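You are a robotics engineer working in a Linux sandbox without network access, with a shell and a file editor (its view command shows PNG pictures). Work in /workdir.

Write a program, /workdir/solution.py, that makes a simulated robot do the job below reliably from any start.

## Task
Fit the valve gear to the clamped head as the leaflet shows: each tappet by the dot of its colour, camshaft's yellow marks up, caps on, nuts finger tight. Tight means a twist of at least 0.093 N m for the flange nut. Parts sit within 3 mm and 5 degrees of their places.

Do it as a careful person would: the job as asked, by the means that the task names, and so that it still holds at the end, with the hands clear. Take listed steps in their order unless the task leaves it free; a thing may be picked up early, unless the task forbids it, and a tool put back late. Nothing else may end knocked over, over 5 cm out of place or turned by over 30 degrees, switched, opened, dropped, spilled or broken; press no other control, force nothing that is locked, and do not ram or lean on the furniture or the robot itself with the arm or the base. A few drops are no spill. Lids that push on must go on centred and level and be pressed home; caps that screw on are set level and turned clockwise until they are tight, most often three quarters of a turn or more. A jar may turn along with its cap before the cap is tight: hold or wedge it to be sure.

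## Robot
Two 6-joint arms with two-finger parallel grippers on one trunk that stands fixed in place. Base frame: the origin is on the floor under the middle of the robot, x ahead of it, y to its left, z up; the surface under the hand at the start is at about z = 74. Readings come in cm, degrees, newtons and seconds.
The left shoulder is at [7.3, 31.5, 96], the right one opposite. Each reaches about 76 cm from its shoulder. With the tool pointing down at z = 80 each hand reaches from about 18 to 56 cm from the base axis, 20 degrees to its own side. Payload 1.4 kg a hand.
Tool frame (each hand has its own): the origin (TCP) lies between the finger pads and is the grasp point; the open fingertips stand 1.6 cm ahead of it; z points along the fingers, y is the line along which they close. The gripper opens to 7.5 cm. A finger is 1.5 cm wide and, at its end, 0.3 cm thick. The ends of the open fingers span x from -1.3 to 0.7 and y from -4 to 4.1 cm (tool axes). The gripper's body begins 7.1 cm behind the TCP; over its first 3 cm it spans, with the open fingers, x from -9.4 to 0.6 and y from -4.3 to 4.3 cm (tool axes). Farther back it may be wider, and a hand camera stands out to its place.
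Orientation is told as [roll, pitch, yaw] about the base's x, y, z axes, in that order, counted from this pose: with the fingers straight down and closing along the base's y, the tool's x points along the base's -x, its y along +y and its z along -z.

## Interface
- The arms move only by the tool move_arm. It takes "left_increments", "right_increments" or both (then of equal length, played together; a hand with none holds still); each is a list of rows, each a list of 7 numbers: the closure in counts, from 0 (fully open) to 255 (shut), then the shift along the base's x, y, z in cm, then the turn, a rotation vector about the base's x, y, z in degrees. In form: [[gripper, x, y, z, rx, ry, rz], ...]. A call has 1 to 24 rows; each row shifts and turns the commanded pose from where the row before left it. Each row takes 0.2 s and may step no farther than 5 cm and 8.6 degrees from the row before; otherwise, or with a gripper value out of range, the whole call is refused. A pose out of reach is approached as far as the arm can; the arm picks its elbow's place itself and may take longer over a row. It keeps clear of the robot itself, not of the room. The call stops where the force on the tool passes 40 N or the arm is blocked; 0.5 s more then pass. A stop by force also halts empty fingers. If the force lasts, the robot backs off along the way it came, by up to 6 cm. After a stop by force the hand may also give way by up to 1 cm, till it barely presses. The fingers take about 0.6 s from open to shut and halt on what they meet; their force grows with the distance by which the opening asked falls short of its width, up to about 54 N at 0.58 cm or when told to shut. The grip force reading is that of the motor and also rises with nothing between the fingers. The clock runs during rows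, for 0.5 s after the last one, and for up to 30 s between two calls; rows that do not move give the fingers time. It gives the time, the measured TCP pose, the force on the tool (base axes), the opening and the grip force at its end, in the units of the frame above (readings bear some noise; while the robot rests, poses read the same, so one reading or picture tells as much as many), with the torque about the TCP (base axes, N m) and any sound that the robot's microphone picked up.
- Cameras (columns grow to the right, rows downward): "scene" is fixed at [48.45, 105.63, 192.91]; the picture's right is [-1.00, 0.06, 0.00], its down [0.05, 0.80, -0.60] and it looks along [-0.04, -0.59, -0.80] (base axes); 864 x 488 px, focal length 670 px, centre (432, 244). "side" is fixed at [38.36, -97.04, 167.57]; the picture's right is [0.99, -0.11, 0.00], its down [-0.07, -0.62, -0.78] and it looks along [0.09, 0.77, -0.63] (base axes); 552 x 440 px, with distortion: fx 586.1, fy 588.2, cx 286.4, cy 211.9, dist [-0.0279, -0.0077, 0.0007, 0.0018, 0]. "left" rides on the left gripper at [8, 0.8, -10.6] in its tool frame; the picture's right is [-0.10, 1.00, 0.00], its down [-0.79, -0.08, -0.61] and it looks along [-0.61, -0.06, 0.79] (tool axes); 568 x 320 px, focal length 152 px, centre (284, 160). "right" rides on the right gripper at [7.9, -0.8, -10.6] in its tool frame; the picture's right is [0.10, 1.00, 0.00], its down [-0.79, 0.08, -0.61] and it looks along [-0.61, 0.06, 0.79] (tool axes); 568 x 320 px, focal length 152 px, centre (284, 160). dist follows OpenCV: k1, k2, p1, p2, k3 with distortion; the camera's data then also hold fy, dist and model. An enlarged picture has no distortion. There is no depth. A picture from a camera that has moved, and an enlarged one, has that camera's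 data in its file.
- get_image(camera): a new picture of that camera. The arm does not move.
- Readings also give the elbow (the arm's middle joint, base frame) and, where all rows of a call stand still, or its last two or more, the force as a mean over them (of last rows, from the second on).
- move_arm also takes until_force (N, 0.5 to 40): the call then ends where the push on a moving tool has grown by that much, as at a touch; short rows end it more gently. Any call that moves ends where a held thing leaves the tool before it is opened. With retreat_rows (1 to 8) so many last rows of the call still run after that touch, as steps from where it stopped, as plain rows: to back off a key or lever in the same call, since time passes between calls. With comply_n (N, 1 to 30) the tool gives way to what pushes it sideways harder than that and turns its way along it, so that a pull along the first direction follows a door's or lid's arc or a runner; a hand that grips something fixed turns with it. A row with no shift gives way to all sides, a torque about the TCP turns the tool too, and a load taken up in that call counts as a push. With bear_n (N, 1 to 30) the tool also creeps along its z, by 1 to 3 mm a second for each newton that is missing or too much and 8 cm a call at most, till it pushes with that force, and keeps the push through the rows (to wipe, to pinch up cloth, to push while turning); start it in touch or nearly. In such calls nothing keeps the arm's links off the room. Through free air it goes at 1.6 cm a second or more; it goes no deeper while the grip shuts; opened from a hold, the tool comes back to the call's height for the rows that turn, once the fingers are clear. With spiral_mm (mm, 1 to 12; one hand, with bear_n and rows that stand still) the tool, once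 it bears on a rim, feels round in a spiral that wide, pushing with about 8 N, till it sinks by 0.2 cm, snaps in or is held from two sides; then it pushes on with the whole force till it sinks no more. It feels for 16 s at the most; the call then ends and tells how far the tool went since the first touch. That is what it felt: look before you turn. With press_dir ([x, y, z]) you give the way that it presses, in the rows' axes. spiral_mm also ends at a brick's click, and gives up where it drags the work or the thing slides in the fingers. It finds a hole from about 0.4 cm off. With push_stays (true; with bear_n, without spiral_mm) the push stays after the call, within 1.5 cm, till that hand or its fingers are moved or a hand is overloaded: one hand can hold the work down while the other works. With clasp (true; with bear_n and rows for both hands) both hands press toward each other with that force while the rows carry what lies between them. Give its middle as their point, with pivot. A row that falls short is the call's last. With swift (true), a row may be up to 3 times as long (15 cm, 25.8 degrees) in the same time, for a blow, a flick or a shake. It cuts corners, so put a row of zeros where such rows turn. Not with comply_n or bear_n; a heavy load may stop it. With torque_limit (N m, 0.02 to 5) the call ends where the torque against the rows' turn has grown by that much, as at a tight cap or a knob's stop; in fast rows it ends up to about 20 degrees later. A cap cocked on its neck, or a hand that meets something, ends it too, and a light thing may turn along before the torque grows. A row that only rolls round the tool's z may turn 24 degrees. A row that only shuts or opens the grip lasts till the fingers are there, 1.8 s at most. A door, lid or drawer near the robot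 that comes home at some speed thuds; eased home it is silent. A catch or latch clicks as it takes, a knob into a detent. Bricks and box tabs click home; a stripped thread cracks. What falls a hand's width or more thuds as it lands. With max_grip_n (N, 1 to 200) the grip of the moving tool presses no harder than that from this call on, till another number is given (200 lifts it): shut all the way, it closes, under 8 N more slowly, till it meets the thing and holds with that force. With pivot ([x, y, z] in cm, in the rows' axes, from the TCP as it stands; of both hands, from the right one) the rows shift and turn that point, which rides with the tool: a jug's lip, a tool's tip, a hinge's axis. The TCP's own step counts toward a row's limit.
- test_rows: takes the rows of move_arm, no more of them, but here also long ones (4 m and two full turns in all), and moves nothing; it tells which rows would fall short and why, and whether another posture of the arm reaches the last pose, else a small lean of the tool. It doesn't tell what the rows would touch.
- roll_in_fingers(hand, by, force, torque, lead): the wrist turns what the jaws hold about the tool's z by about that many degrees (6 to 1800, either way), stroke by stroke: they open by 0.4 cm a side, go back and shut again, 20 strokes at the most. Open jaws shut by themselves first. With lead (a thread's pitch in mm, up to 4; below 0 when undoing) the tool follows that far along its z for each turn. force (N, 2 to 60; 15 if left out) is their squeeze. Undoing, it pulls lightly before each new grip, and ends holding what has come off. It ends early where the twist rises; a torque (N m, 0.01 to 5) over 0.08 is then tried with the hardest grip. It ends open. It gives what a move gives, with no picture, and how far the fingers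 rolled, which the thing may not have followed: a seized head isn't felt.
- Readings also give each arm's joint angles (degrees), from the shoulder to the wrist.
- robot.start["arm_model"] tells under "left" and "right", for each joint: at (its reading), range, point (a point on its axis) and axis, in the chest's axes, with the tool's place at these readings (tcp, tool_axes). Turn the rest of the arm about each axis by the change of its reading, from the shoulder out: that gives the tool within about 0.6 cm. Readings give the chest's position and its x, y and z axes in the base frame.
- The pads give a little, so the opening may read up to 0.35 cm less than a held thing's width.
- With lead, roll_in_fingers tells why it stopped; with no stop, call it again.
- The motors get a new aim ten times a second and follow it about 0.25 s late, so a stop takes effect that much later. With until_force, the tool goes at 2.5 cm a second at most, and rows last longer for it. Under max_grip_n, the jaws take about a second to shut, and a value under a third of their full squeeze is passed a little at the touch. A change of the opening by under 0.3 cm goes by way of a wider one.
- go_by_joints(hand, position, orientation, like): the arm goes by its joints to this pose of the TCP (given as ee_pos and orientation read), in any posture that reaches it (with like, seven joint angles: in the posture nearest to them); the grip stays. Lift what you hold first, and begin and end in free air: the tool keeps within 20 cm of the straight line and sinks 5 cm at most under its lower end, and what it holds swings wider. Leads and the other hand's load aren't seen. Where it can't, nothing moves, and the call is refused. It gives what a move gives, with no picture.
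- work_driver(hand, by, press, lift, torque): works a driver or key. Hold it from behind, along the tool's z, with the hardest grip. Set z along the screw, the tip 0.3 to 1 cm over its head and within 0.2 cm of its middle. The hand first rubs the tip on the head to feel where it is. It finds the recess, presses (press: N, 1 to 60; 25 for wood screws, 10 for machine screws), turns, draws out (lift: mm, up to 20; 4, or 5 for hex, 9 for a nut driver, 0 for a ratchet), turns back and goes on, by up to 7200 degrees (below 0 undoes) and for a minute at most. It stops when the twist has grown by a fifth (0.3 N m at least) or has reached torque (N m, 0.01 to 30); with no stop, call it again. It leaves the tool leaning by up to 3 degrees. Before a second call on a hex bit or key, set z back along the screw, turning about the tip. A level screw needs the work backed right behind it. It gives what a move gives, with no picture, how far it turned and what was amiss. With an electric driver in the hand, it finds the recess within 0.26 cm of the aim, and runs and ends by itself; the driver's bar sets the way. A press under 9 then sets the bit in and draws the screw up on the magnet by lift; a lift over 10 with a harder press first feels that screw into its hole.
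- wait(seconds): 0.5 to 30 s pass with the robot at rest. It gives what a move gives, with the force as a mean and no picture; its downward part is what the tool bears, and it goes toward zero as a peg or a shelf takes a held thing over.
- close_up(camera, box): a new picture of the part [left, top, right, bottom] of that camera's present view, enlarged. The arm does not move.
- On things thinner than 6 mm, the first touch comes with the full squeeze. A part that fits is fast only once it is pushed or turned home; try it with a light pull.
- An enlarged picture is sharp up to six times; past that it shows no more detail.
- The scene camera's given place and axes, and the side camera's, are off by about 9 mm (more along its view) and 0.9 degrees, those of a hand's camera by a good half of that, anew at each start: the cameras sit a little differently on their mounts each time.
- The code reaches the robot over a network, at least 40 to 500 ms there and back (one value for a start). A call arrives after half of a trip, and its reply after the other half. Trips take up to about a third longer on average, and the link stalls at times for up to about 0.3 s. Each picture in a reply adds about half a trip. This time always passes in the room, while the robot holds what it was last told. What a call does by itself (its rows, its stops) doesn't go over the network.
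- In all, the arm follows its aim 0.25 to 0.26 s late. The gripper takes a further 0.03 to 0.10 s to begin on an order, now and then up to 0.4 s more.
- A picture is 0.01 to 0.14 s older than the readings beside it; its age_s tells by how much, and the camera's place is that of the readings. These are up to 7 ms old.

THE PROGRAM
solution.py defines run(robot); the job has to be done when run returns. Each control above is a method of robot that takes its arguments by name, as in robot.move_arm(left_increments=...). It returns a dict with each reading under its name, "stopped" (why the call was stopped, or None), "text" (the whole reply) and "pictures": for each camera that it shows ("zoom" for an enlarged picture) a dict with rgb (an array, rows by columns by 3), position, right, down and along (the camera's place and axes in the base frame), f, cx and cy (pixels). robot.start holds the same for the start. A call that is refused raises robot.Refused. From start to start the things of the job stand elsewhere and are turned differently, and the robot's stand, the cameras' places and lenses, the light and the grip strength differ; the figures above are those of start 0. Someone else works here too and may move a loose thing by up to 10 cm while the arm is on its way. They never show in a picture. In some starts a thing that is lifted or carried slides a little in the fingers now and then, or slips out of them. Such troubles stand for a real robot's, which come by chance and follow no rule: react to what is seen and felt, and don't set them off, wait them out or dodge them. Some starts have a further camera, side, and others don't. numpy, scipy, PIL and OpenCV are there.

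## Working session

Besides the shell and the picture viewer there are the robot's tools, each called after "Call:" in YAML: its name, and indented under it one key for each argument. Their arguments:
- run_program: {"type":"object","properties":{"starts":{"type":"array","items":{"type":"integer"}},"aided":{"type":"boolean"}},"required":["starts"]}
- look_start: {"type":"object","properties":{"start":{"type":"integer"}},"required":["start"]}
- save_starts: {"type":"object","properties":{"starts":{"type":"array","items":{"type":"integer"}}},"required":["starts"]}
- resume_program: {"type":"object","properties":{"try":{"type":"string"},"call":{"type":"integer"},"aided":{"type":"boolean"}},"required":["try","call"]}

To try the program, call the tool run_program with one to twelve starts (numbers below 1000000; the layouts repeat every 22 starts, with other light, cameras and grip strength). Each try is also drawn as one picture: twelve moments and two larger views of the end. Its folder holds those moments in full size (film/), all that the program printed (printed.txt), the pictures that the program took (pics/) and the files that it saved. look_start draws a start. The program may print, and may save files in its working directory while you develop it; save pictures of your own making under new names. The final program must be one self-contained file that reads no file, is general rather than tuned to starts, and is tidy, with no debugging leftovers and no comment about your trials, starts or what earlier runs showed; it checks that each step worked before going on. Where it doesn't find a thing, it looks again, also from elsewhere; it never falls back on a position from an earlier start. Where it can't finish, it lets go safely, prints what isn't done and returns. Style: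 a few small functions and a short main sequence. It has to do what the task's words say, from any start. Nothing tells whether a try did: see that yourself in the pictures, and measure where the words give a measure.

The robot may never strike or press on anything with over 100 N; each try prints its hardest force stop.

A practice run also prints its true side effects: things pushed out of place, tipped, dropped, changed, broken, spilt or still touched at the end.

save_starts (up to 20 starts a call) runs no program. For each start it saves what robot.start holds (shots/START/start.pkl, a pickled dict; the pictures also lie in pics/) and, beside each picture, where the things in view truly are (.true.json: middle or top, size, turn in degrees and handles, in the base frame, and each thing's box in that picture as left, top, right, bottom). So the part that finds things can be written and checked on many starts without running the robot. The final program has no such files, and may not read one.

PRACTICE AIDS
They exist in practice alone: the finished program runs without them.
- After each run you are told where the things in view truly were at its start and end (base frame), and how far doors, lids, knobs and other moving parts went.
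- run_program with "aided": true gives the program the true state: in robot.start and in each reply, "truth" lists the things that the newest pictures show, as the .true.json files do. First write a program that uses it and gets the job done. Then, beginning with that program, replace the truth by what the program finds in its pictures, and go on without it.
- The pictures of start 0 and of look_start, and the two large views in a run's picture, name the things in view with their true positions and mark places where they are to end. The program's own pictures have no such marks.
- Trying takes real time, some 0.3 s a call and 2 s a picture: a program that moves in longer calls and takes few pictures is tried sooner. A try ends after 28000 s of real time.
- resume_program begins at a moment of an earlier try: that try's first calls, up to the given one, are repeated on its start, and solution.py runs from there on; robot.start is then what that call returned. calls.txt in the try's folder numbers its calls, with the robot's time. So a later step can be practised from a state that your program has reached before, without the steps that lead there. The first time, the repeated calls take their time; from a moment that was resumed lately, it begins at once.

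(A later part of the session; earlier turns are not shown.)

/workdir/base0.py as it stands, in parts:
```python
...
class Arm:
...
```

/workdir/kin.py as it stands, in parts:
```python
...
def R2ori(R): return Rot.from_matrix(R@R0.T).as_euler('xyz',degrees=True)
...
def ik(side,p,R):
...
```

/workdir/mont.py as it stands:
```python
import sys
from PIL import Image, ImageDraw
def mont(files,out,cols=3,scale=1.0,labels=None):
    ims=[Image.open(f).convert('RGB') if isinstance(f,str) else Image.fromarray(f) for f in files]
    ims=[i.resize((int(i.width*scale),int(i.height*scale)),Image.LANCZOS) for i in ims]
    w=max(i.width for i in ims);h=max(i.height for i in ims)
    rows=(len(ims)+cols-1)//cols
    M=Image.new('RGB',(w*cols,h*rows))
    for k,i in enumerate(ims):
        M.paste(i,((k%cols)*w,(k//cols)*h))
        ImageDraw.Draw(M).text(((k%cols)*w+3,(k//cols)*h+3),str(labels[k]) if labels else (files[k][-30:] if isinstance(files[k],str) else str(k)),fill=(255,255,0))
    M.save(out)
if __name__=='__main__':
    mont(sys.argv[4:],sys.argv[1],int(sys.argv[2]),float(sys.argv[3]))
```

View /workdir/tmp/m1.png

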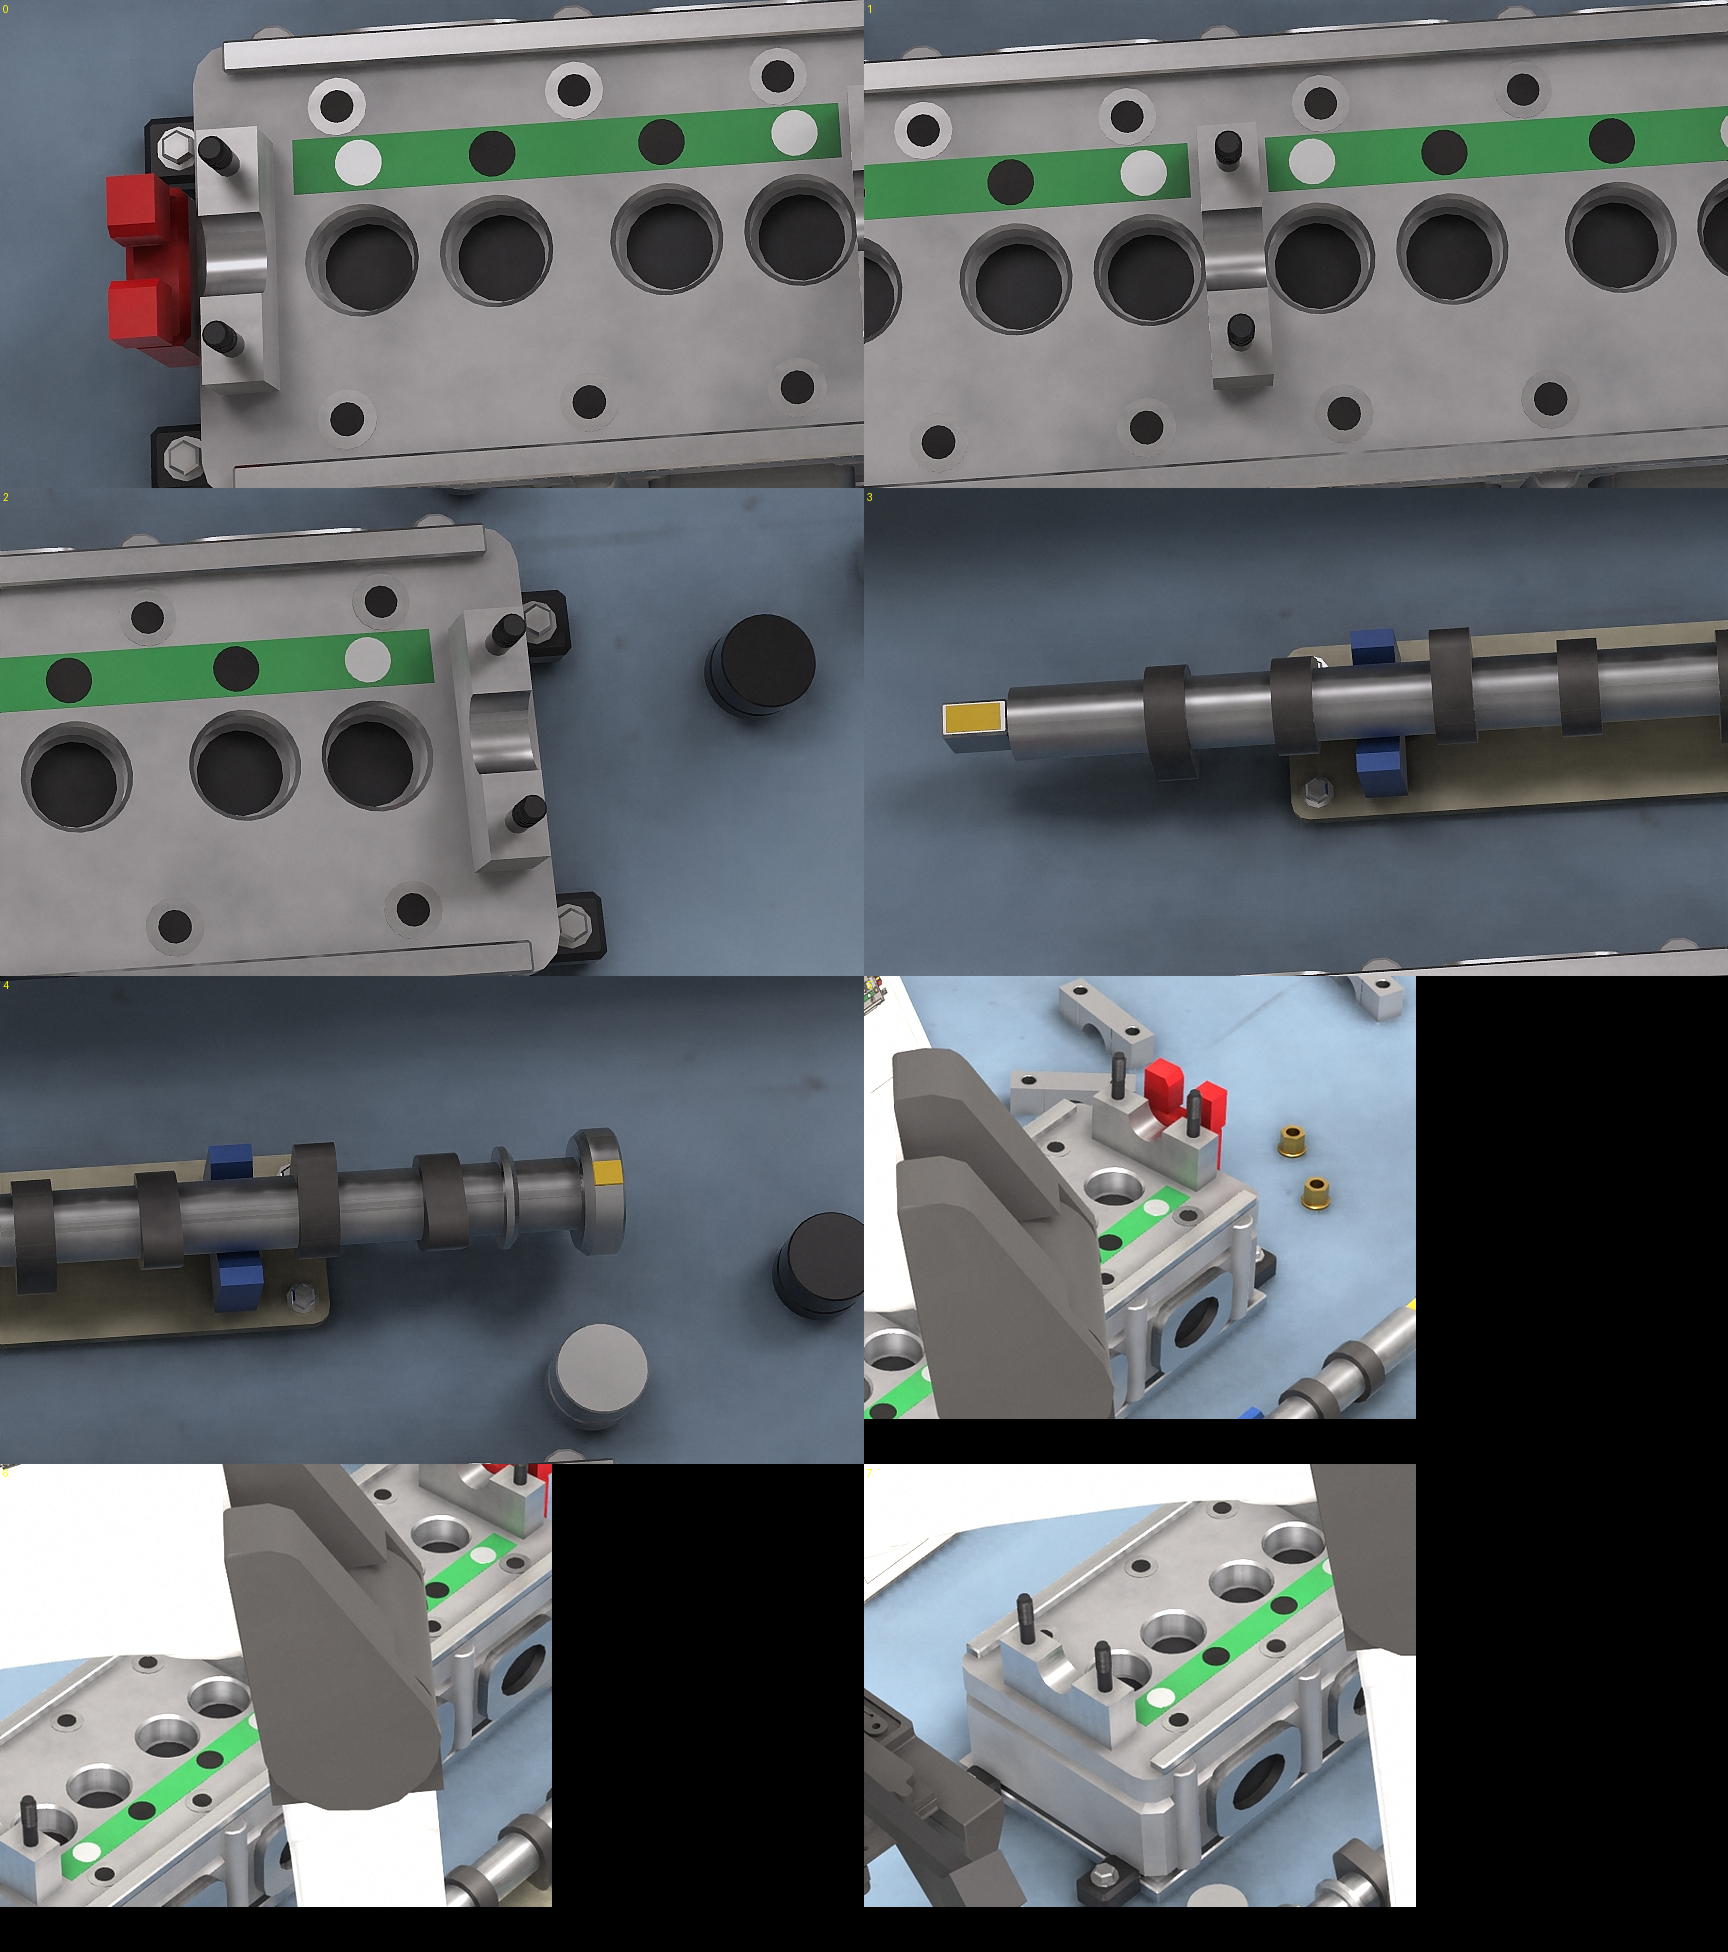

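```bash
cd /workdir; cat > geo.py <<'E'
import numpy as np, cv2, pickle
from scipy.spatial.transform import Rotation as Rot
from scipy.optimize import least_squares
def camR(p):
    R=np.array([p['right'],p['down'],p['along']],float).T
    u,_,v=np.linalg.svd(R);return u@v
def proj(p,P):
    d=(np.asarray(P,float)-p['position'])@camR(p)
    return np.stack([p['cx']+p['f']*d[...,0]/d[...,2],p['cy']+p['f']*d[...,1]/d[...,2]],-1)
def ray(p,uv):
    uv=np.asarray(uv,float)
    d=np.stack([(uv[...,0]-p['cx'])/p['f'],(uv[...,1]-p['cy'])/p['f'],np.ones(uv.shape[:-1])],-1)
    return d@camR(p).T
def onz(p,uv,z):
    d=ray(p,uv);return p['position']+d*((z-p['position'][2])/d[...,2])[...,None]
def ortho(p,x0,x1,y0,y1,z,res,off=0.5):
    X,Y=np.meshgrid(np.arange(x0,x1,res),np.arange(y0,y1,res),indexing='ij')
    uv=(proj(p,np.stack([X,Y,np.full_like(X,z)],-1))-off).astype(np.float32)
    return cv2.remap(p['rgb'],uv[...,0],uv[...,1],cv2.INTER_LINEAR)
def darkblobs(rgb,thr=0.5,amin=12):
    g=rgb.astype(np.float32).max(2)
    g=cv2.GaussianBlur(g,(0,0),0.7)
    bg=cv2.morphologyEx(g,cv2.MORPH_CLOSE,np.ones((71,71),np.uint8))
    out=[]
    m=(g<thr*bg).astype(np.uint8)
    cs,_=cv2.findContours(m,cv2.RETR_LIST,cv2.CHAIN_APPROX_NONE)
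    for c in cs:
        if len(c)<8: continue
        (x,y),(a,b),t=cv2.fitEllipse(c);A=cv2.contourArea(c)
        if A>amin and abs(A/(np.pi*a*b/4)-1)<0.06: out.append((x+.5,y+.5,a+1,b+1))
    return np.array(out)
E
python3 -c "
from geo import *
D=pickle.load(open('runs/006_start9/D.pkl','rb'))
for d in D[:3]:
    p=d['pic'];B=darkblobs(p['rgb'],0.45)
    P=onz(p,B[:,:2],82.0)
    s=np.linalg.norm(P-p['position'],axis=1)/p['f']
    for q,b,k in sorted(zip(P.tolist(),B.tolist(),s)): print(np.round(q[:2],2),round(b[3]*k,2))
    print()
"
```

```text
[ 37.44 -18.77] 1.04
[ 37.51 -11.34] 1.03
[37.57 -4.95] 1.02
[ 38.76 -22.49] 1.76
[ 39.31 -14.  ] 1.47
[39.36 -8.71] 1.45
[ 39.75 -23.88] 0.5
[42.65 -8.65] 2.7
[42.69 -4.56] 2.68
[42.74 -8.55] 2.42
[42.77 -4.43] 2.46
[ 44.44 -22.56] 1.45
[ 47.2  -18.81] 1.06
[ 47.26 -11.4 ] 1.05
[47.31 -5.01] 1.03
Traceback (most recent call last):
  File "<string>", line 5, in <module>
    p=d['pic'];B=darkblobs(p['rgb'],0.45)
                 ~~~~~~~~~^^^^^^^^^^^^^^^
  File "/workdir/geo.py", line 30, in darkblobs
    if A>amin and abs(A/(np.pi*a*b/4)-1)<0.06: out.append((x+.5,y+.5,a+1,b+1))
                      ~^^~~~~~~~~~~~~
ZeroDivisionError: float division by zero
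```

```bash
cd /workdir; sed -i 's/if A>amin and abs/if A>amin and a>0 and abs/' geo.py; cat > cal1.py <<'E'
from geo import *
from scipy.ndimage import map_coordinates, gaussian_filter
D=pickle.load(open('runs/006_start9/D.pkl','rb'))
C0=np.array([42.,0,82])
ys=np.array([-16.1,-12,-6.7,-2.6,2.6,6.7,12,16.1])
F=[(x,y,0.5) for x in(-4.9,4.9) for y in(-16.8,-9.4,-3,3,9.4,16.8)]+[(-3.1,y,0.7) for y in ys]
F=np.array(F); sign=np.array([1]*12+[-1,1,1,-1,-1,1,1,-1])
def moved(p,x):
    q=dict(p);R=Rot.from_rotvec(x[:3]).as_matrix()@camR(p)
    q['right'],q['down'],q['along']=R.T;q['position']=p['position']+x[3:6];return q
def edges(p,g,c,r,sg,w=0.25,n=24):
    a=np.arange(n)*2*np.pi/n;t=np.linspace(-w,w,41)
    P=c+(r+t)[None,:,None]*np.stack([np.cos(a),np.sin(a),0*a],-1)[:,None,:]
    uv=proj(p,P);h,W=g.shape
    if uv.min()<2 or uv[...,0].max()>W-2 or uv[...,1].max()>h-2: return None
    v=map_coordinates(g,[uv[...,1]-.5,uv[...,0]-.5],order=3,prefilter=False)
    d=np.gradient(v,axis=1)*sg;k=d[:,2:-2].argmax(1)+2;i=np.arange(n)
    o=0.5*(d[i,k-1]-d[i,k+1])/np.minimum(d[i,k-1]-2*d[i,k]+d[i,k+1],-1e-6)
    P=c+(r+t[k]+np.clip(o,-1,1)*(t[1]-t[0]))[:,None]*np.stack([np.cos(a),np.sin(a),0*a],-1)
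    if np.percentile((v[:,-5:].mean(1)-v[:,:5].mean(1))*sg,10)<15: return None
    return proj(p,P)
def circ(P):
    A=np.c_[2*P[:,:2],np.ones(len(P))];s=np.linalg.lstsq(A,(P[:,:2]**2).sum(1),rcond=None)[0]
    r=np.sqrt(s[2]+s[0]**2+s[1]**2);return s[:2],r,np.std(np.linalg.norm(P[:,:2]-s[:2],axis=1))
obs=[];cams=[]
groups={}
for i,d in enumerate(D):
    if d['tag'] in('head','scene'): groups.setdefault((d['cam'],d['read'].get('time')),[]).append(i)
for key,idx in groups.items():
    B=[]
    for i in idx:
        p=D[i]['pic'];b=darkblobs(p['rgb'],0.5)
        if len(b): B+= [((x-p['cx'])/p['f'],(y-p['cy'])/p['f']) for x,y in b[:,:2]]
    B=np.array(B);p0=dict(D[idx[0]]['pic'],f=1,cx=0,cy=0)
    M=np.c_[F[:,:2],np.zeros(20)]+C0;Md=M[sign>0]
    Q=onz(p0,B,82)[:,:2];best=(0,)
    for q in Q:
      for m in Md:
        if np.linalg.norm(q-m[:2])>3.5: continue
        x=np.r_[0,0,0,m[:2]-q,0]
        for tol in(1.0,0.7,0.4,0.15):
            dd=np.linalg.norm(onz(moved(p0,x),B,82)[:,None]-Md[None],axis=2);ok=dd.min(1)<tol;j=dd.argmin(1)
            if len(set(j[ok]))<4:break
            x=least_squares(lambda x:np.r_[(onz(moved(p0,x),B[ok],82)-Md[j[ok]])[:,:2].ravel(),x[:3]*.5,x[3:]*.02],x).x
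        else:
            if len(set(j[ok]))>best[0]:best=(len(set(j[ok])),x)
    if best[0]<7: print(key,'bad');continue
    x=best[1];n=0
    for i in idx:
        p=moved(D[i]['pic'],x);g=gaussian_filter(p['rgb'][...,0].astype(float),0.5)
        for k in range(20):
            gg=g if sign[k]<0 or k<12 else gaussian_filter(p['rgb'][...,1].astype(float),0.5)
            e=edges(p,gg,M[k],F[k,2],sign[k])
            if e is None: continue
            c,r,s=circ(onz(p,e,82))
            if s<0.02: obs.append((len(cams),k,(e-[p['cx'],p['cy']])/p['f']));n+=1
    print(key,best[0],n,np.degrees(x[:3]).round(1),x[3:].round(2))
    cams.append((key,moved(p0,x),p0,idx))
pickle.dump((cams,obs,F),open('tmp/cal1.pkl','wb'))
E
python3 cal1.py; cat > cal2.py <<'E'
from geo import *
cams,obs,F=pickle.load(open('tmp/cal1.pkl','rb'))
C0=np.array([42.,0,82])
def moved(p,x):
    q=dict(p);R=Rot.from_rotvec(x[:3]).as_matrix()@camR(p)
    q['right'],q['down'],q['along']=R.T;q['position']=p['position']+x[3:6];return q
n=len(cams)
def res(v):
    X=v[:6*n].reshape(n,6);G=v[6*n:].reshape(20,4);cs=[moved(c[1],x) for c,x in zip(cams,X)]
    r=[np.linalg.norm(onz(cs[i],e,82+G[k,3])[:,:2]-C0[:2]-G[k,:2],axis=1)-G[k,2] for i,k,e in obs]
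    return np.r_[np.concatenate(r),(G[:,:2]-F[:,:2]).ravel()*0.01,G[:12,3]*1,G[12:,3]*0.01]
s=least_squares(res,np.r_[np.zeros(6*n),np.c_[F,np.zeros(20)].ravel()],max_nfev=12)
print(np.std(s.fun));print(s.x[6*n:].reshape(20,4).round(3))
out=[(c[0],moved(c[1],x),c[2],c[3]) for c,x in zip(cams,s.x[:6*n].reshape(n,6))]
for k,a,b,_ in out: print(k,(a['position']-b['position']).round(2),Rot.from_matrix(camR(a)@camR(b).T).as_rotvec(degrees=True).round(2),b['position'])
pickle.dump(out,open('tmp/cal2.pkl','wb'))
E
python3 cal2.py
```

```text
('scene', None) 16 30 [0.7 1.7 0.4] [ 2.87  0.62 -0.88]
('right', 12.6) 15 35 [ 0.8 -4.5 -0.5] [-3.44  0.36 -0.02]
('right', 16.5) 15 35 [ 0.9 -4.5 -0.6] [-3.48  0.32 -0.04]
('right', 20.3) 15 36 [ 1.  -4.5 -0.5] [-3.52  0.37 -0.08]
('right', 24.9) 13 40 [ 1.4 -4.5 -0.5] [-3.48  0.54 -0.13]
('right', 29.9) bad
('right', 35.4) bad
('right', 41.6) bad
('left', 50.7) 15 38 [ 0.9  2.7 -2.8] [-1.02  0.54  1.46]
('left', 54.5) 15 32 [ 1.1  2.5 -2.8] [-1.03  0.57  1.36]
('left', 58.3) 15 32 [ 1.2  2.5 -2.8] [-1.07  0.54  1.31]
('left', 62.9) 13 35 [ 1.3  2.7 -2.7] [-1.05  0.61  1.26]
('left', 67.9) bad
('left', 73.5) bad
('left', 80.0) bad
0.008940012067420594
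[[-4.3100e+00 -1.3273e+01  3.9900e-01  1.1000e-02]
 [-4.3190e+00 -7.4310e+00  3.9700e-01  6.0000e-03]
 [-4.3260e+00 -2.3910e+00  3.9700e-01 -1.0000e-03]
 [-4.3320e+00  2.4100e+00  3.9900e-01 -7.0000e-03]
 [-4.3390e+00  7.4520e+00  3.9900e-01 -1.7000e-02]
 [-4.3460e+00  1.3296e+01  3.9700e-01 -2.6000e-02]
 [ 3.3720e+00 -1.3265e+01  3.9000e-01  2.3000e-02]
 [ 3.3630e+00 -7.4230e+00  3.9000e-01  1.8000e-02]
 [ 3.3560e+00 -2.3810e+00  3.9700e-01  1.2000e-02]
 [ 3.3500e+00  2.4200e+00  3.9200e-01  4.0000e-03]
 [ 3.3430e+00  7.4640e+00  3.9300e-01 -1.0000e-03]
 [ 3.3380e+00  1.3308e+01  3.9000e-01 -1.3000e-02]
 [-2.8740e+00 -1.2791e+01  5.7800e-01  1.5000e-02]
 [-2.8740e+00 -9.5110e+00  5.6400e-01  8.0000e-03]
 [-2.8810e+00 -5.3500e+00  5.6600e-01  3.0000e-03]
 [-2.8890e+00 -2.0660e+00  5.7600e-01  6.0000e-03]
 [-2.8960e+00  2.0950e+00  5.7900e-01  2.0000e-03]
 [-2.8950e+00  5.3730e+00  5.6700e-01 -1.0000e-02]
 [-2.9010e+00  9.5360e+00  5.6600e-01 -1.9000e-02]
 [-2.9090e+00  1.2821e+01  5.7800e-01 -2.1000e-02]]
('scene', None) [ -5.83   0.72 -23.27] [ 0.83 -0.73  0.43] [ 60.32  -1.64 193.57]
('right', 12.6) [-1.79  3.63 -5.01] [ 1.   -4.26 -0.33] [ 35.96 -16.22 105.7 ]
('right', 16.5) [-1.97  3.31 -5.09] [ 1.05 -4.23 -0.39] [ 36.67 -14.84 106.06]
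('right', 20.3) [-1.95  3.03 -5.01] [ 1.14 -4.16 -0.38] [ 36.44 -13.32 105.6 ]
('right', 24.9) [ 0.18  2.91 -4.63] [ 1.39 -4.19 -0.34] [ 26.18 -12.07 104.05]
('left', 50.7) [ 0.06 -2.73 -3.9 ] [ 0.54  2.95 -2.77] [ 36.11  15.69 105.75]
('left', 54.5) [-0.24 -2.46 -3.89] [ 0.76  2.73 -2.78] [ 37.42  14.46 105.26]
('left', 58.3) [-0.21 -2.28 -3.88] [ 0.86  2.73 -2.81] [ 37.18  13.52 105.11]
('left', 62.9) [ 2.01 -2.07 -3.69] [ 1.1   2.97 -2.73] [ 26.6   12.52 104.56]
```

```bash
cd /workdir; cat > cal3.py <<'E'
from geo import *
from scipy.ndimage import map_coordinates, gaussian_filter
cams,obs,F=pickle.load(open('tmp/cal1.pkl','rb'))
D=pickle.load(open('runs/006_start9/D.pkl','rb'))
ys=np.array([-16,-11.9,-6.7,-2.6,2.6,6.7,11.9,16])
F=np.array([(x,y,0.5) for x in(-4.8,4.8) for y in(-16.6,-9.3,-3,3,9.3,16.6)]+[(-3.0,y,0.7) for y in ys])
def moved(p,x):
    q=dict(p);R=Rot.from_rotvec(x[:3]).as_matrix()@camR(p)
    q['right'],q['down'],q['along']=R.T;q['position']=p['position']+x[3:6];return q
V=[]
for i,c in enumerate(cams):
    def res(x): 
        q=moved(c[1],x)
        return np.concatenate([np.linalg.norm(onz(q,e,0)[:,:2]-F[k,:2],axis=1)-F[k,2] for j,k,e in obs if j==i])
    s=least_squares(res,np.r_[0,0,0,-42,0,-82]);q=moved(c[1],s.x)
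    print(c[0],np.std(s.fun).round(4),q['position'].round(2),(c[2]['position']-q['position']).round(2),Rot.from_matrix(camR(q)@camR(c[2]).T).as_rotvec(degrees=True).round(2))
    idx=list(c[3])+([3,4] if i==0 else [c[3][0]-1])
    for j in idx:
        p=dict(D[j]['pic']);p.update({k:q[k] for k in('position','right','down','along')});V.append(p)
pickle.dump(V,open('tmp/V.pkl','wb'))
from mont import mont
mont([V[i]['rgb'] for i in (5,6,7,17,18,19,33,34,35)],'tmp/m1.png',3,1.15,labels=(5,6,7,17,18,19,33,34,35))
E
python3 cal3.py
```

```text
('scene', None) 0.0052 [ 16.31  -1.28 110.32] [44.01 -0.36 83.25] [ 0.88 -0.68  0.36]
('right', 12.6) 0.014 [ -9.15 -15.78  23.35] [45.11 -0.44 82.35] [ 1.08 -4.16 -0.41]
('right', 16.5) 0.0129 [ -8.48 -14.46  23.7 ] [45.15 -0.38 82.36] [ 1.13 -4.13 -0.47]
('right', 20.3) 0.0126 [ -8.75 -12.9   23.22] [45.19 -0.42 82.38] [ 1.22 -4.05 -0.46]
('right', 24.9) 0.0222 [-18.9  -11.47  21.78] [45.08 -0.6  82.27] [ 1.47 -4.09 -0.42]
('left', 50.7) 0.0157 [-6.61 16.15 24.82] [42.72 -0.46 80.93] [ 0.59  3.04 -2.85]
('left', 54.5) 0.0135 [-5.35 14.96 24.22] [42.77 -0.5  81.04] [ 0.81  2.83 -2.86]
('left', 58.3) 0.0135 [-5.61 14.01 24.05] [42.79 -0.49 81.06] [ 0.91  2.83 -2.89]
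('left', 62.9) 0.0195 [-16.06  13.04  23.62] [42.66 -0.52 80.94] [ 1.16  3.06 -2.82]
```

View /workdir/tmp/m1.png

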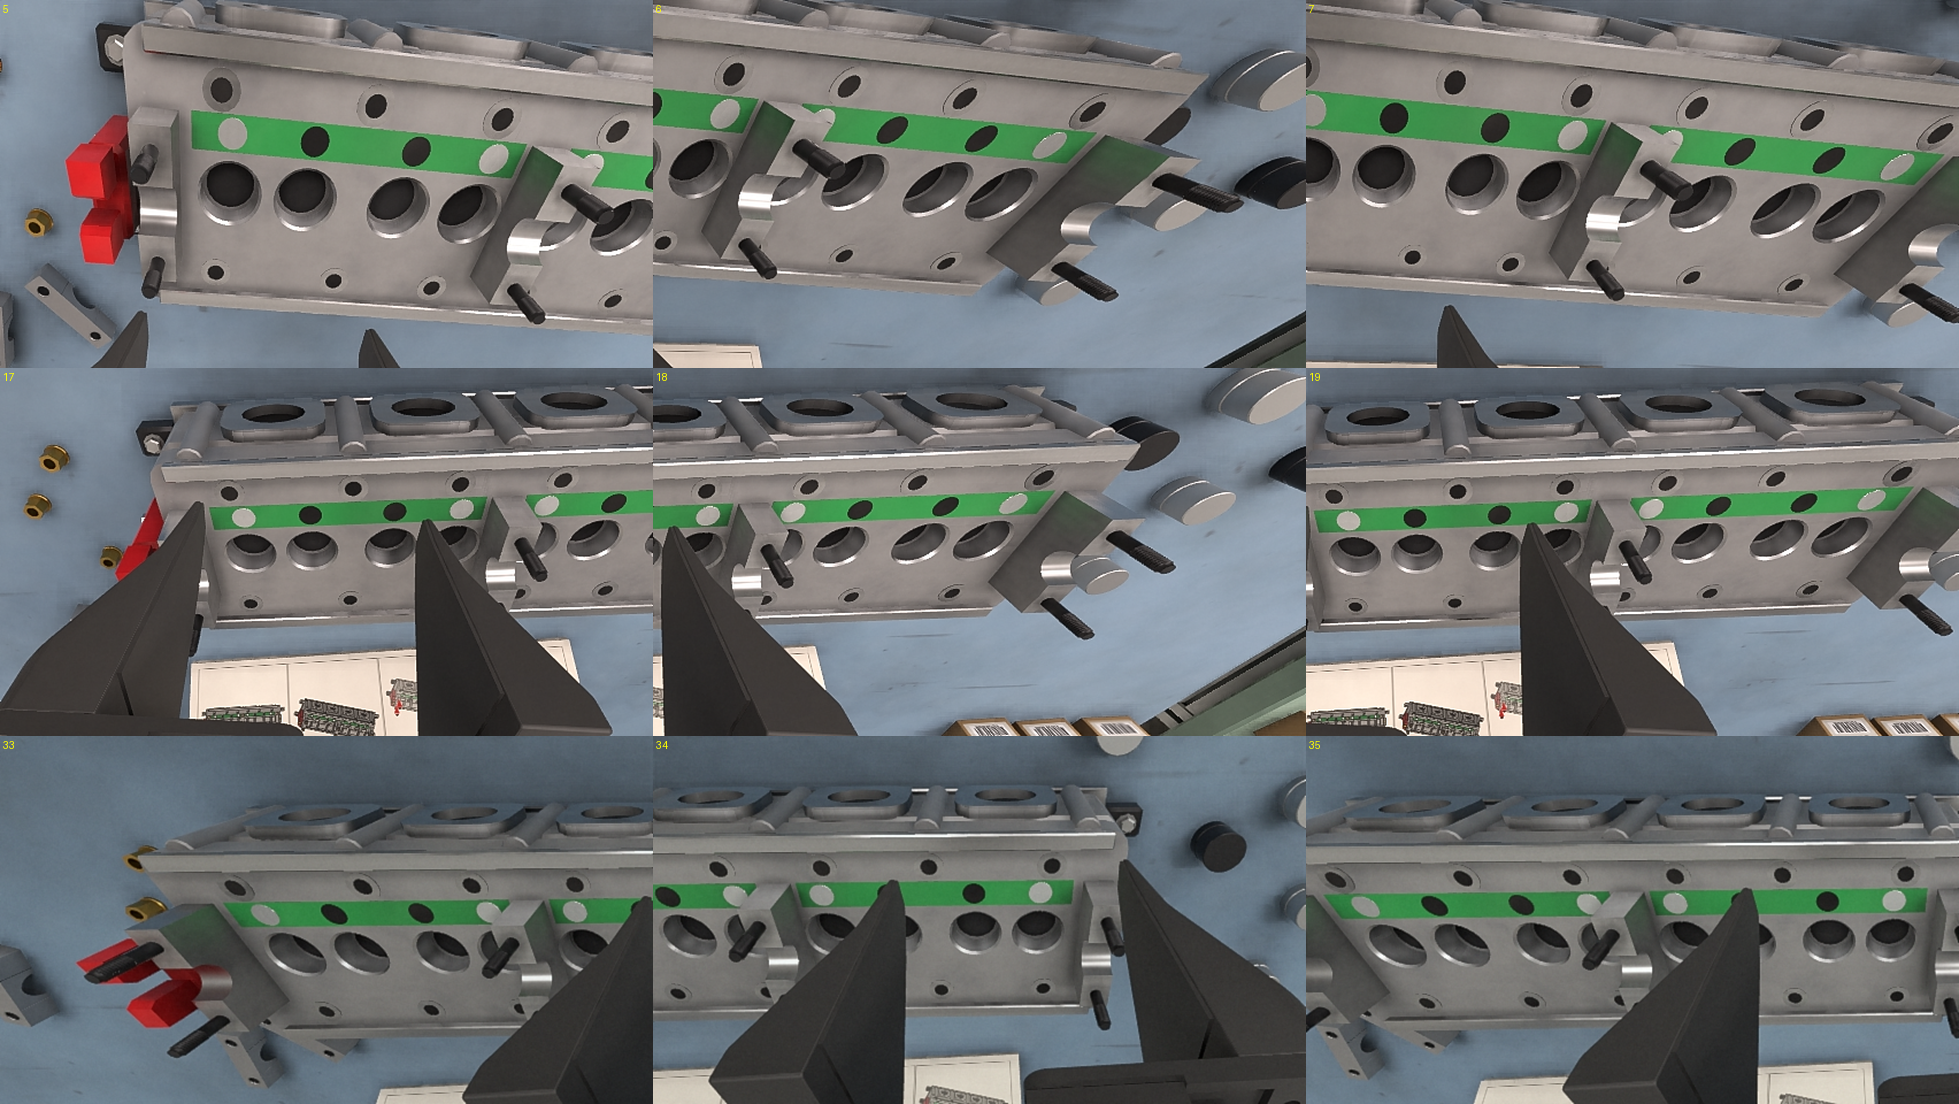

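```bash
cd /workdir; cat >> geo.py <<'E'
def planeview(p,O,U,V,ur,vr,res,grid=1.0,label=''):
    us=np.arange(ur[0],ur[1],res);vs=np.arange(vr[1],vr[0],-res)
    P=np.asarray(O,float)+us[None,:,None]*np.asarray(U,float)+vs[:,None,None]*np.asarray(V,float)
    uv=(proj(p,P)-.5).astype(np.float32)
    im=cv2.remap(p['rgb'],uv[...,0],uv[...,1],cv2.INTER_CUBIC)
    ov=im.copy()
    for u in np.arange(np.ceil(ur[0]/grid)*grid,ur[1],grid):
        x=int(round((u-ur[0])/res));cv2.line(ov,(x,0),(x,len(vs)),(0,255,255),1);cv2.putText(im,f'{u:g}',(x+1,10),0,0.35,(255,255,0));cv2.putText(ov,f'{u:g}',(x+1,10),0,0.35,(255,255,0))
    for v in np.arange(np.ceil(vr[0]/grid)*grid,vr[1],grid):
        y=int(round((vr[1]-v)/res));cv2.line(ov,(0,y),(len(us),y),(0,255,255),1);cv2.putText(im,f'{v:g}',(1,y-1),0,0.35,(255,255,0));cv2.putText(ov,f'{v:g}',(1,y-1),0,0.35,(255,255,0))
    return cv2.addWeighted(im,.7,ov,.3,0)
def tri(obs):
    A=np.zeros((3,3));b=np.zeros(3)
    for p,uv in obs:
        d=ray(p,uv);d/=np.linalg.norm(d);M=np.eye(3)-np.outer(d,d);A+=M;b+=M@p['position']
    return np.linalg.solve(A,b)
E
python3 -c "
from geo import *
from mont import mont
V=pickle.load(open('tmp/V.pkl','rb'))
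ims=[planeview(V[0],[0,0,0],[0,1,0],[-1,0,0],(-24,-10),(-5,5),0.016),
planeview(V[0],[0,0,2.9],[0,1,0],[-1,0,0],(-24,-10),(-5,5),0.016),
planeview(V[6],[0,-0.8,0],[1,0,0],[0,0,1],(-7,7),(-1,9),0.016),
planeview(V[5],[0,-19,0],[1,0,0],[0,0,1],(-7,7),(-1,9),0.016)]
mont(ims,'tmp/m1.png',2)
"
```

```text
(no output)
```

View /workdir/tmp/m1.png

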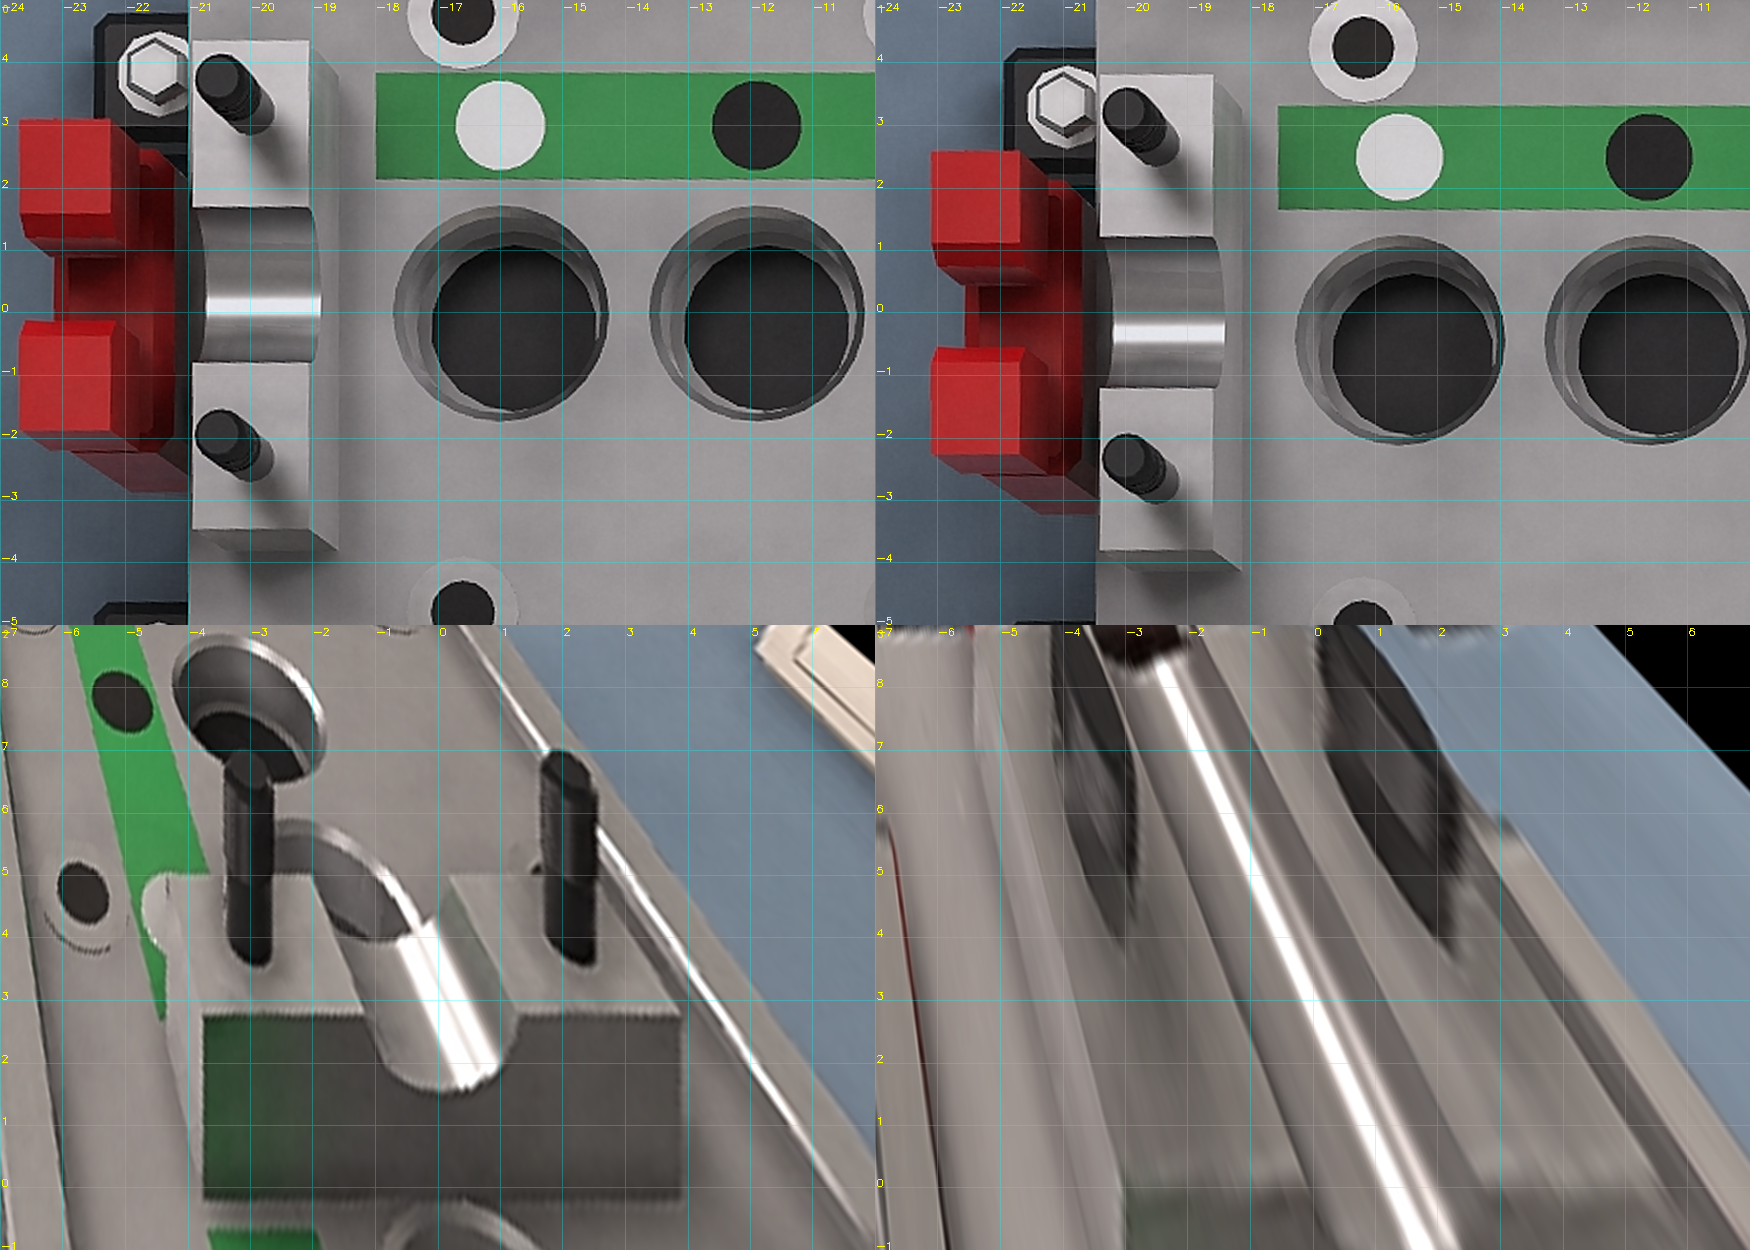

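```bash
cd /workdir; python3 -c "
from geo import *
from mont import mont
V=pickle.load(open('tmp/V.pkl','rb'))
# scene camera vs truth
import itertools
s=V[4]
print('silver top',onz(s,[602,1368-976],0), s['position'])
for z in (-4.4,-4.9,-5.4,-5.9): print(z,onz(V[4],[602,1368-976],z),onz(V[2],[768,660-488],z))
ims=[planeview(V[6],[0,0,0],[1,0,0],[0,0,1],(-5,5),(1,8),0.012),
planeview(V[33],[0,-21.4,0],[1,0,0],[0,0,1],(-5,5),(-1,6),0.012),
planeview(V[3],[0,0,-3.6],[0,1,0],[-1,0,0],(-25,-8),(14,21),0.02),
planeview(V[4],[0,0,-3.6],[0,1,0],[-1,0,0],(6,23),(14,21),0.02)]
mont(ims,'tmp/m1.png',2)
for i in (5,8,17,20,21,24,36):
  print(i,V[i]['f'],V[i]['position'])
mont([V[i]['rgb'] for i in (8,20,24,36)],'tmp/m2.png',2,1.5)
"
```

```text
silver top [-10.00223841  19.99484805   0.        ] [ 16.31003604  -1.28445501 110.3190867 ]
-4.4 [-11.05168516  20.84355824  -4.4       ] [-2.87099286 29.60468053 -4.4       ]
-4.9 [-11.17094047  20.94000258  -4.9       ] [-2.95459285 29.73930998 -4.9       ]
-5.4 [-11.29019579  21.03644692  -5.4       ] [-3.03819284 29.87393944 -5.4       ]
-5.9 [-11.4094511   21.13289126  -5.9       ] [-3.12179283 30.00856889 -5.9       ]
5 379.6 [ -9.15253793 -15.7774622   23.34826848]
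8 151.8 [ -9.15253793 -15.7774622   23.34826848]
17 379.6 [-18.90458034 -11.47062888  21.77965331]
20 151.8 [-18.90458034 -11.47062888  21.77965331]
21 379.6 [-6.6062211  16.15342383 24.8221571 ]
24 151.8 [-6.6062211  16.15342383 24.8221571 ]
36 151.8 [-16.06473821  13.03670602  23.61525063]
```

View /workdir/tmp/m1.png

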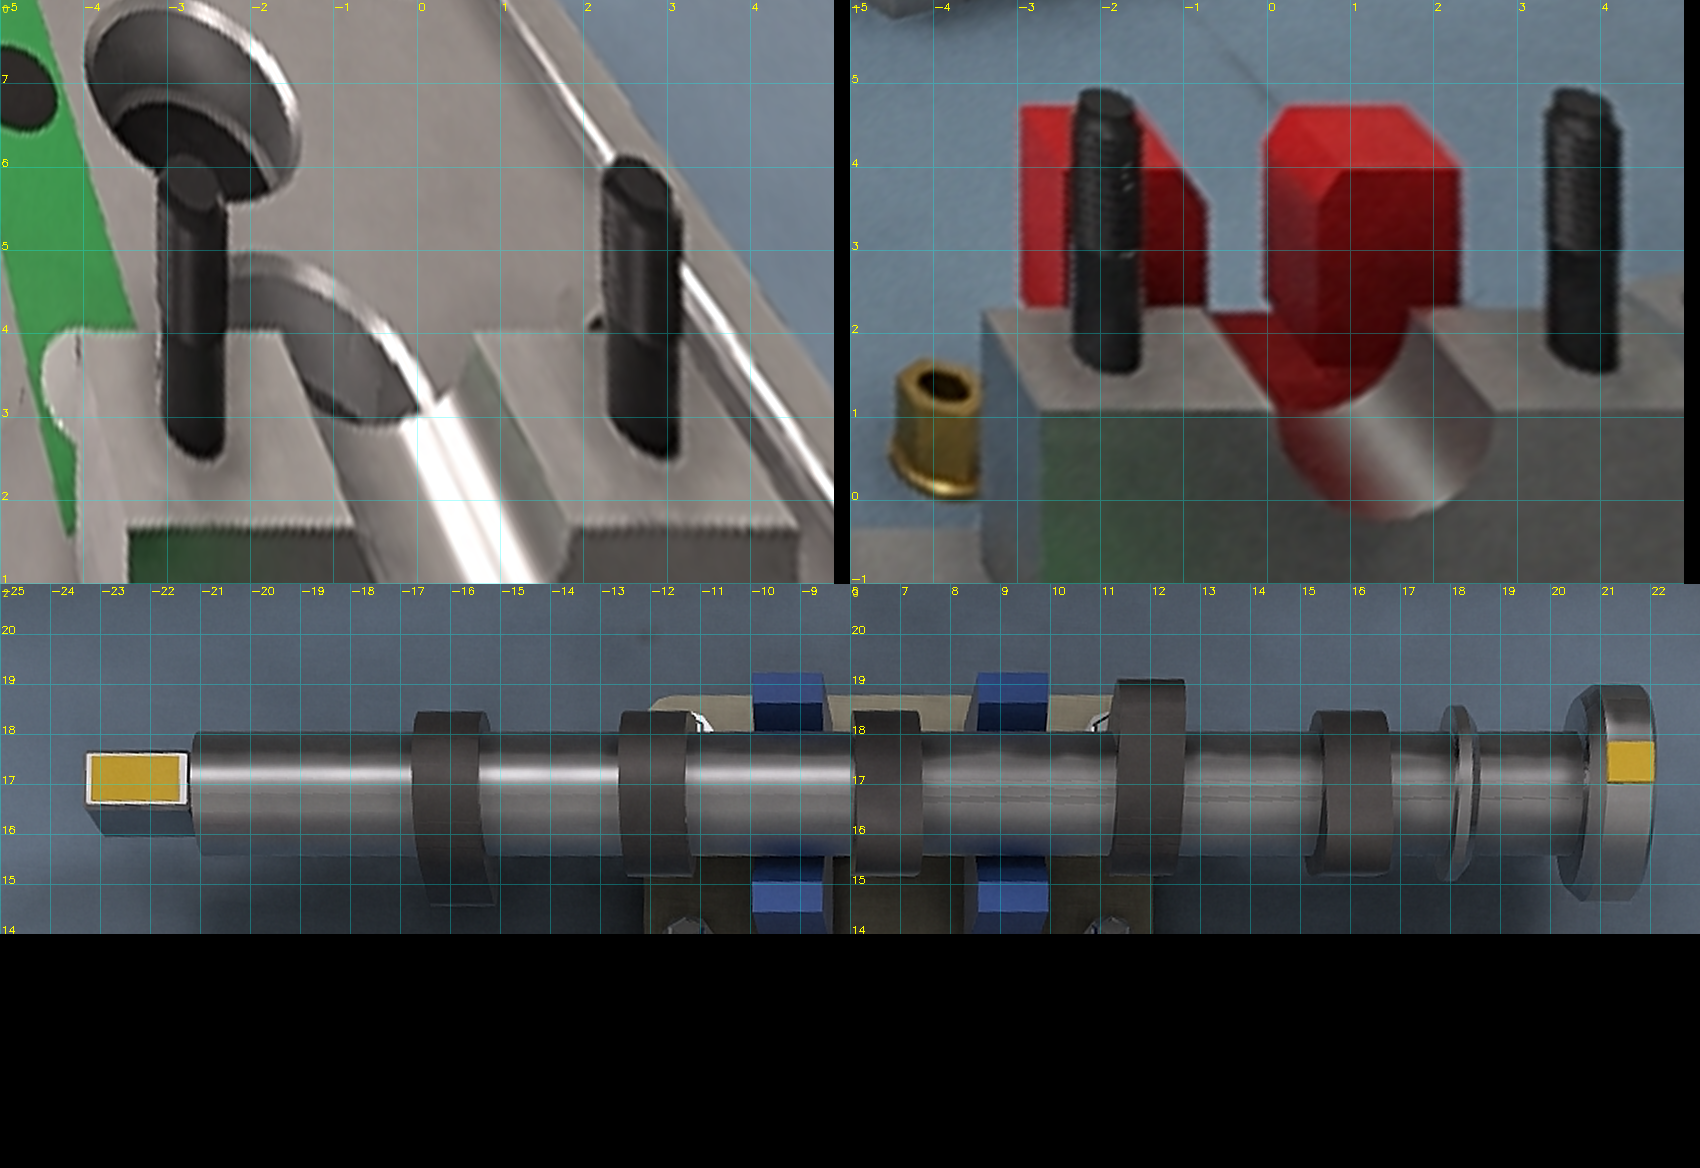

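```bash
cd /workdir; cat base0.py > solution.py; cat >> solution.py <<'E'
import sys; sys.path.insert(0,'/workdir')
from geo import *
from kin import ik
def run(robot):
    D=[]
    def cu(cam,P,zoom,tag,last=None):
        p=cams[cam];h,w=p['rgb'].shape[:2]
        c=proj(p,P) if len(P)==3 else P;bw,bh=w/zoom,h/zoom
        x0=np.clip(c[0]-bw/2,0,w-bw);y0=np.clip(c[1]-bh/2,0,h-bh)
        r=robot.close_up(camera=cam,box=[float(x0),float(y0),float(x0+bw),float(y0+bh)])
        D.append(dict(tag=tag,cam=cam,pic=r['pictures']['zoom'],read={k:v for k,v in (last or {}).items() if k!='pictures'}))
    cams=dict(robot.start['pictures'])
    a=Arm(robot,'right')
    v=cams['scene']['along']
    zz=-np.array(cams['scene']['down'])*-1
    def frame(ax,sg):
        z=np.array(cams['scene']['down']);z=z/np.linalg.norm(z)
        w=np.array(v)*sg;w-=z*(w@z);w/=np.linalg.norm(w)
        return np.array([w,np.cross(z,w),z]).T if ax=='x' else np.array([np.cross(w,z),w,z]).T
    for ax,sg in (('y',1),('x',1),('x',-1)):
        R=frame(ax,sg);P=[38,-45,90]
        print(ax,sg,ik('right',P,R))
        try: r=robot.go_by_joints(hand='right',position=P,orientation=[float(x) for x in R2ori(R)])
        except robot.Refused as e: print(e);continue
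        for g in (0,255):
            r=robot.move_arm(right_increments=[[g,0,0,0,0,0,0]]*4)
            p=np.array(r['right_ee_pos'])
            cu('scene',p-R[:,2]*9,2.2,'grip',r);cu('scene',p-R[:,2]*1,6,'tip',r)
    for t in robot.start['truth']:
        if t['name'] in('camshaft cap','flange nut'): cu('scene',t['centre'],8,t['name'])
    pickle.dump(D,open('D.pkl','wb'))
E
```

```text
(no output)
```

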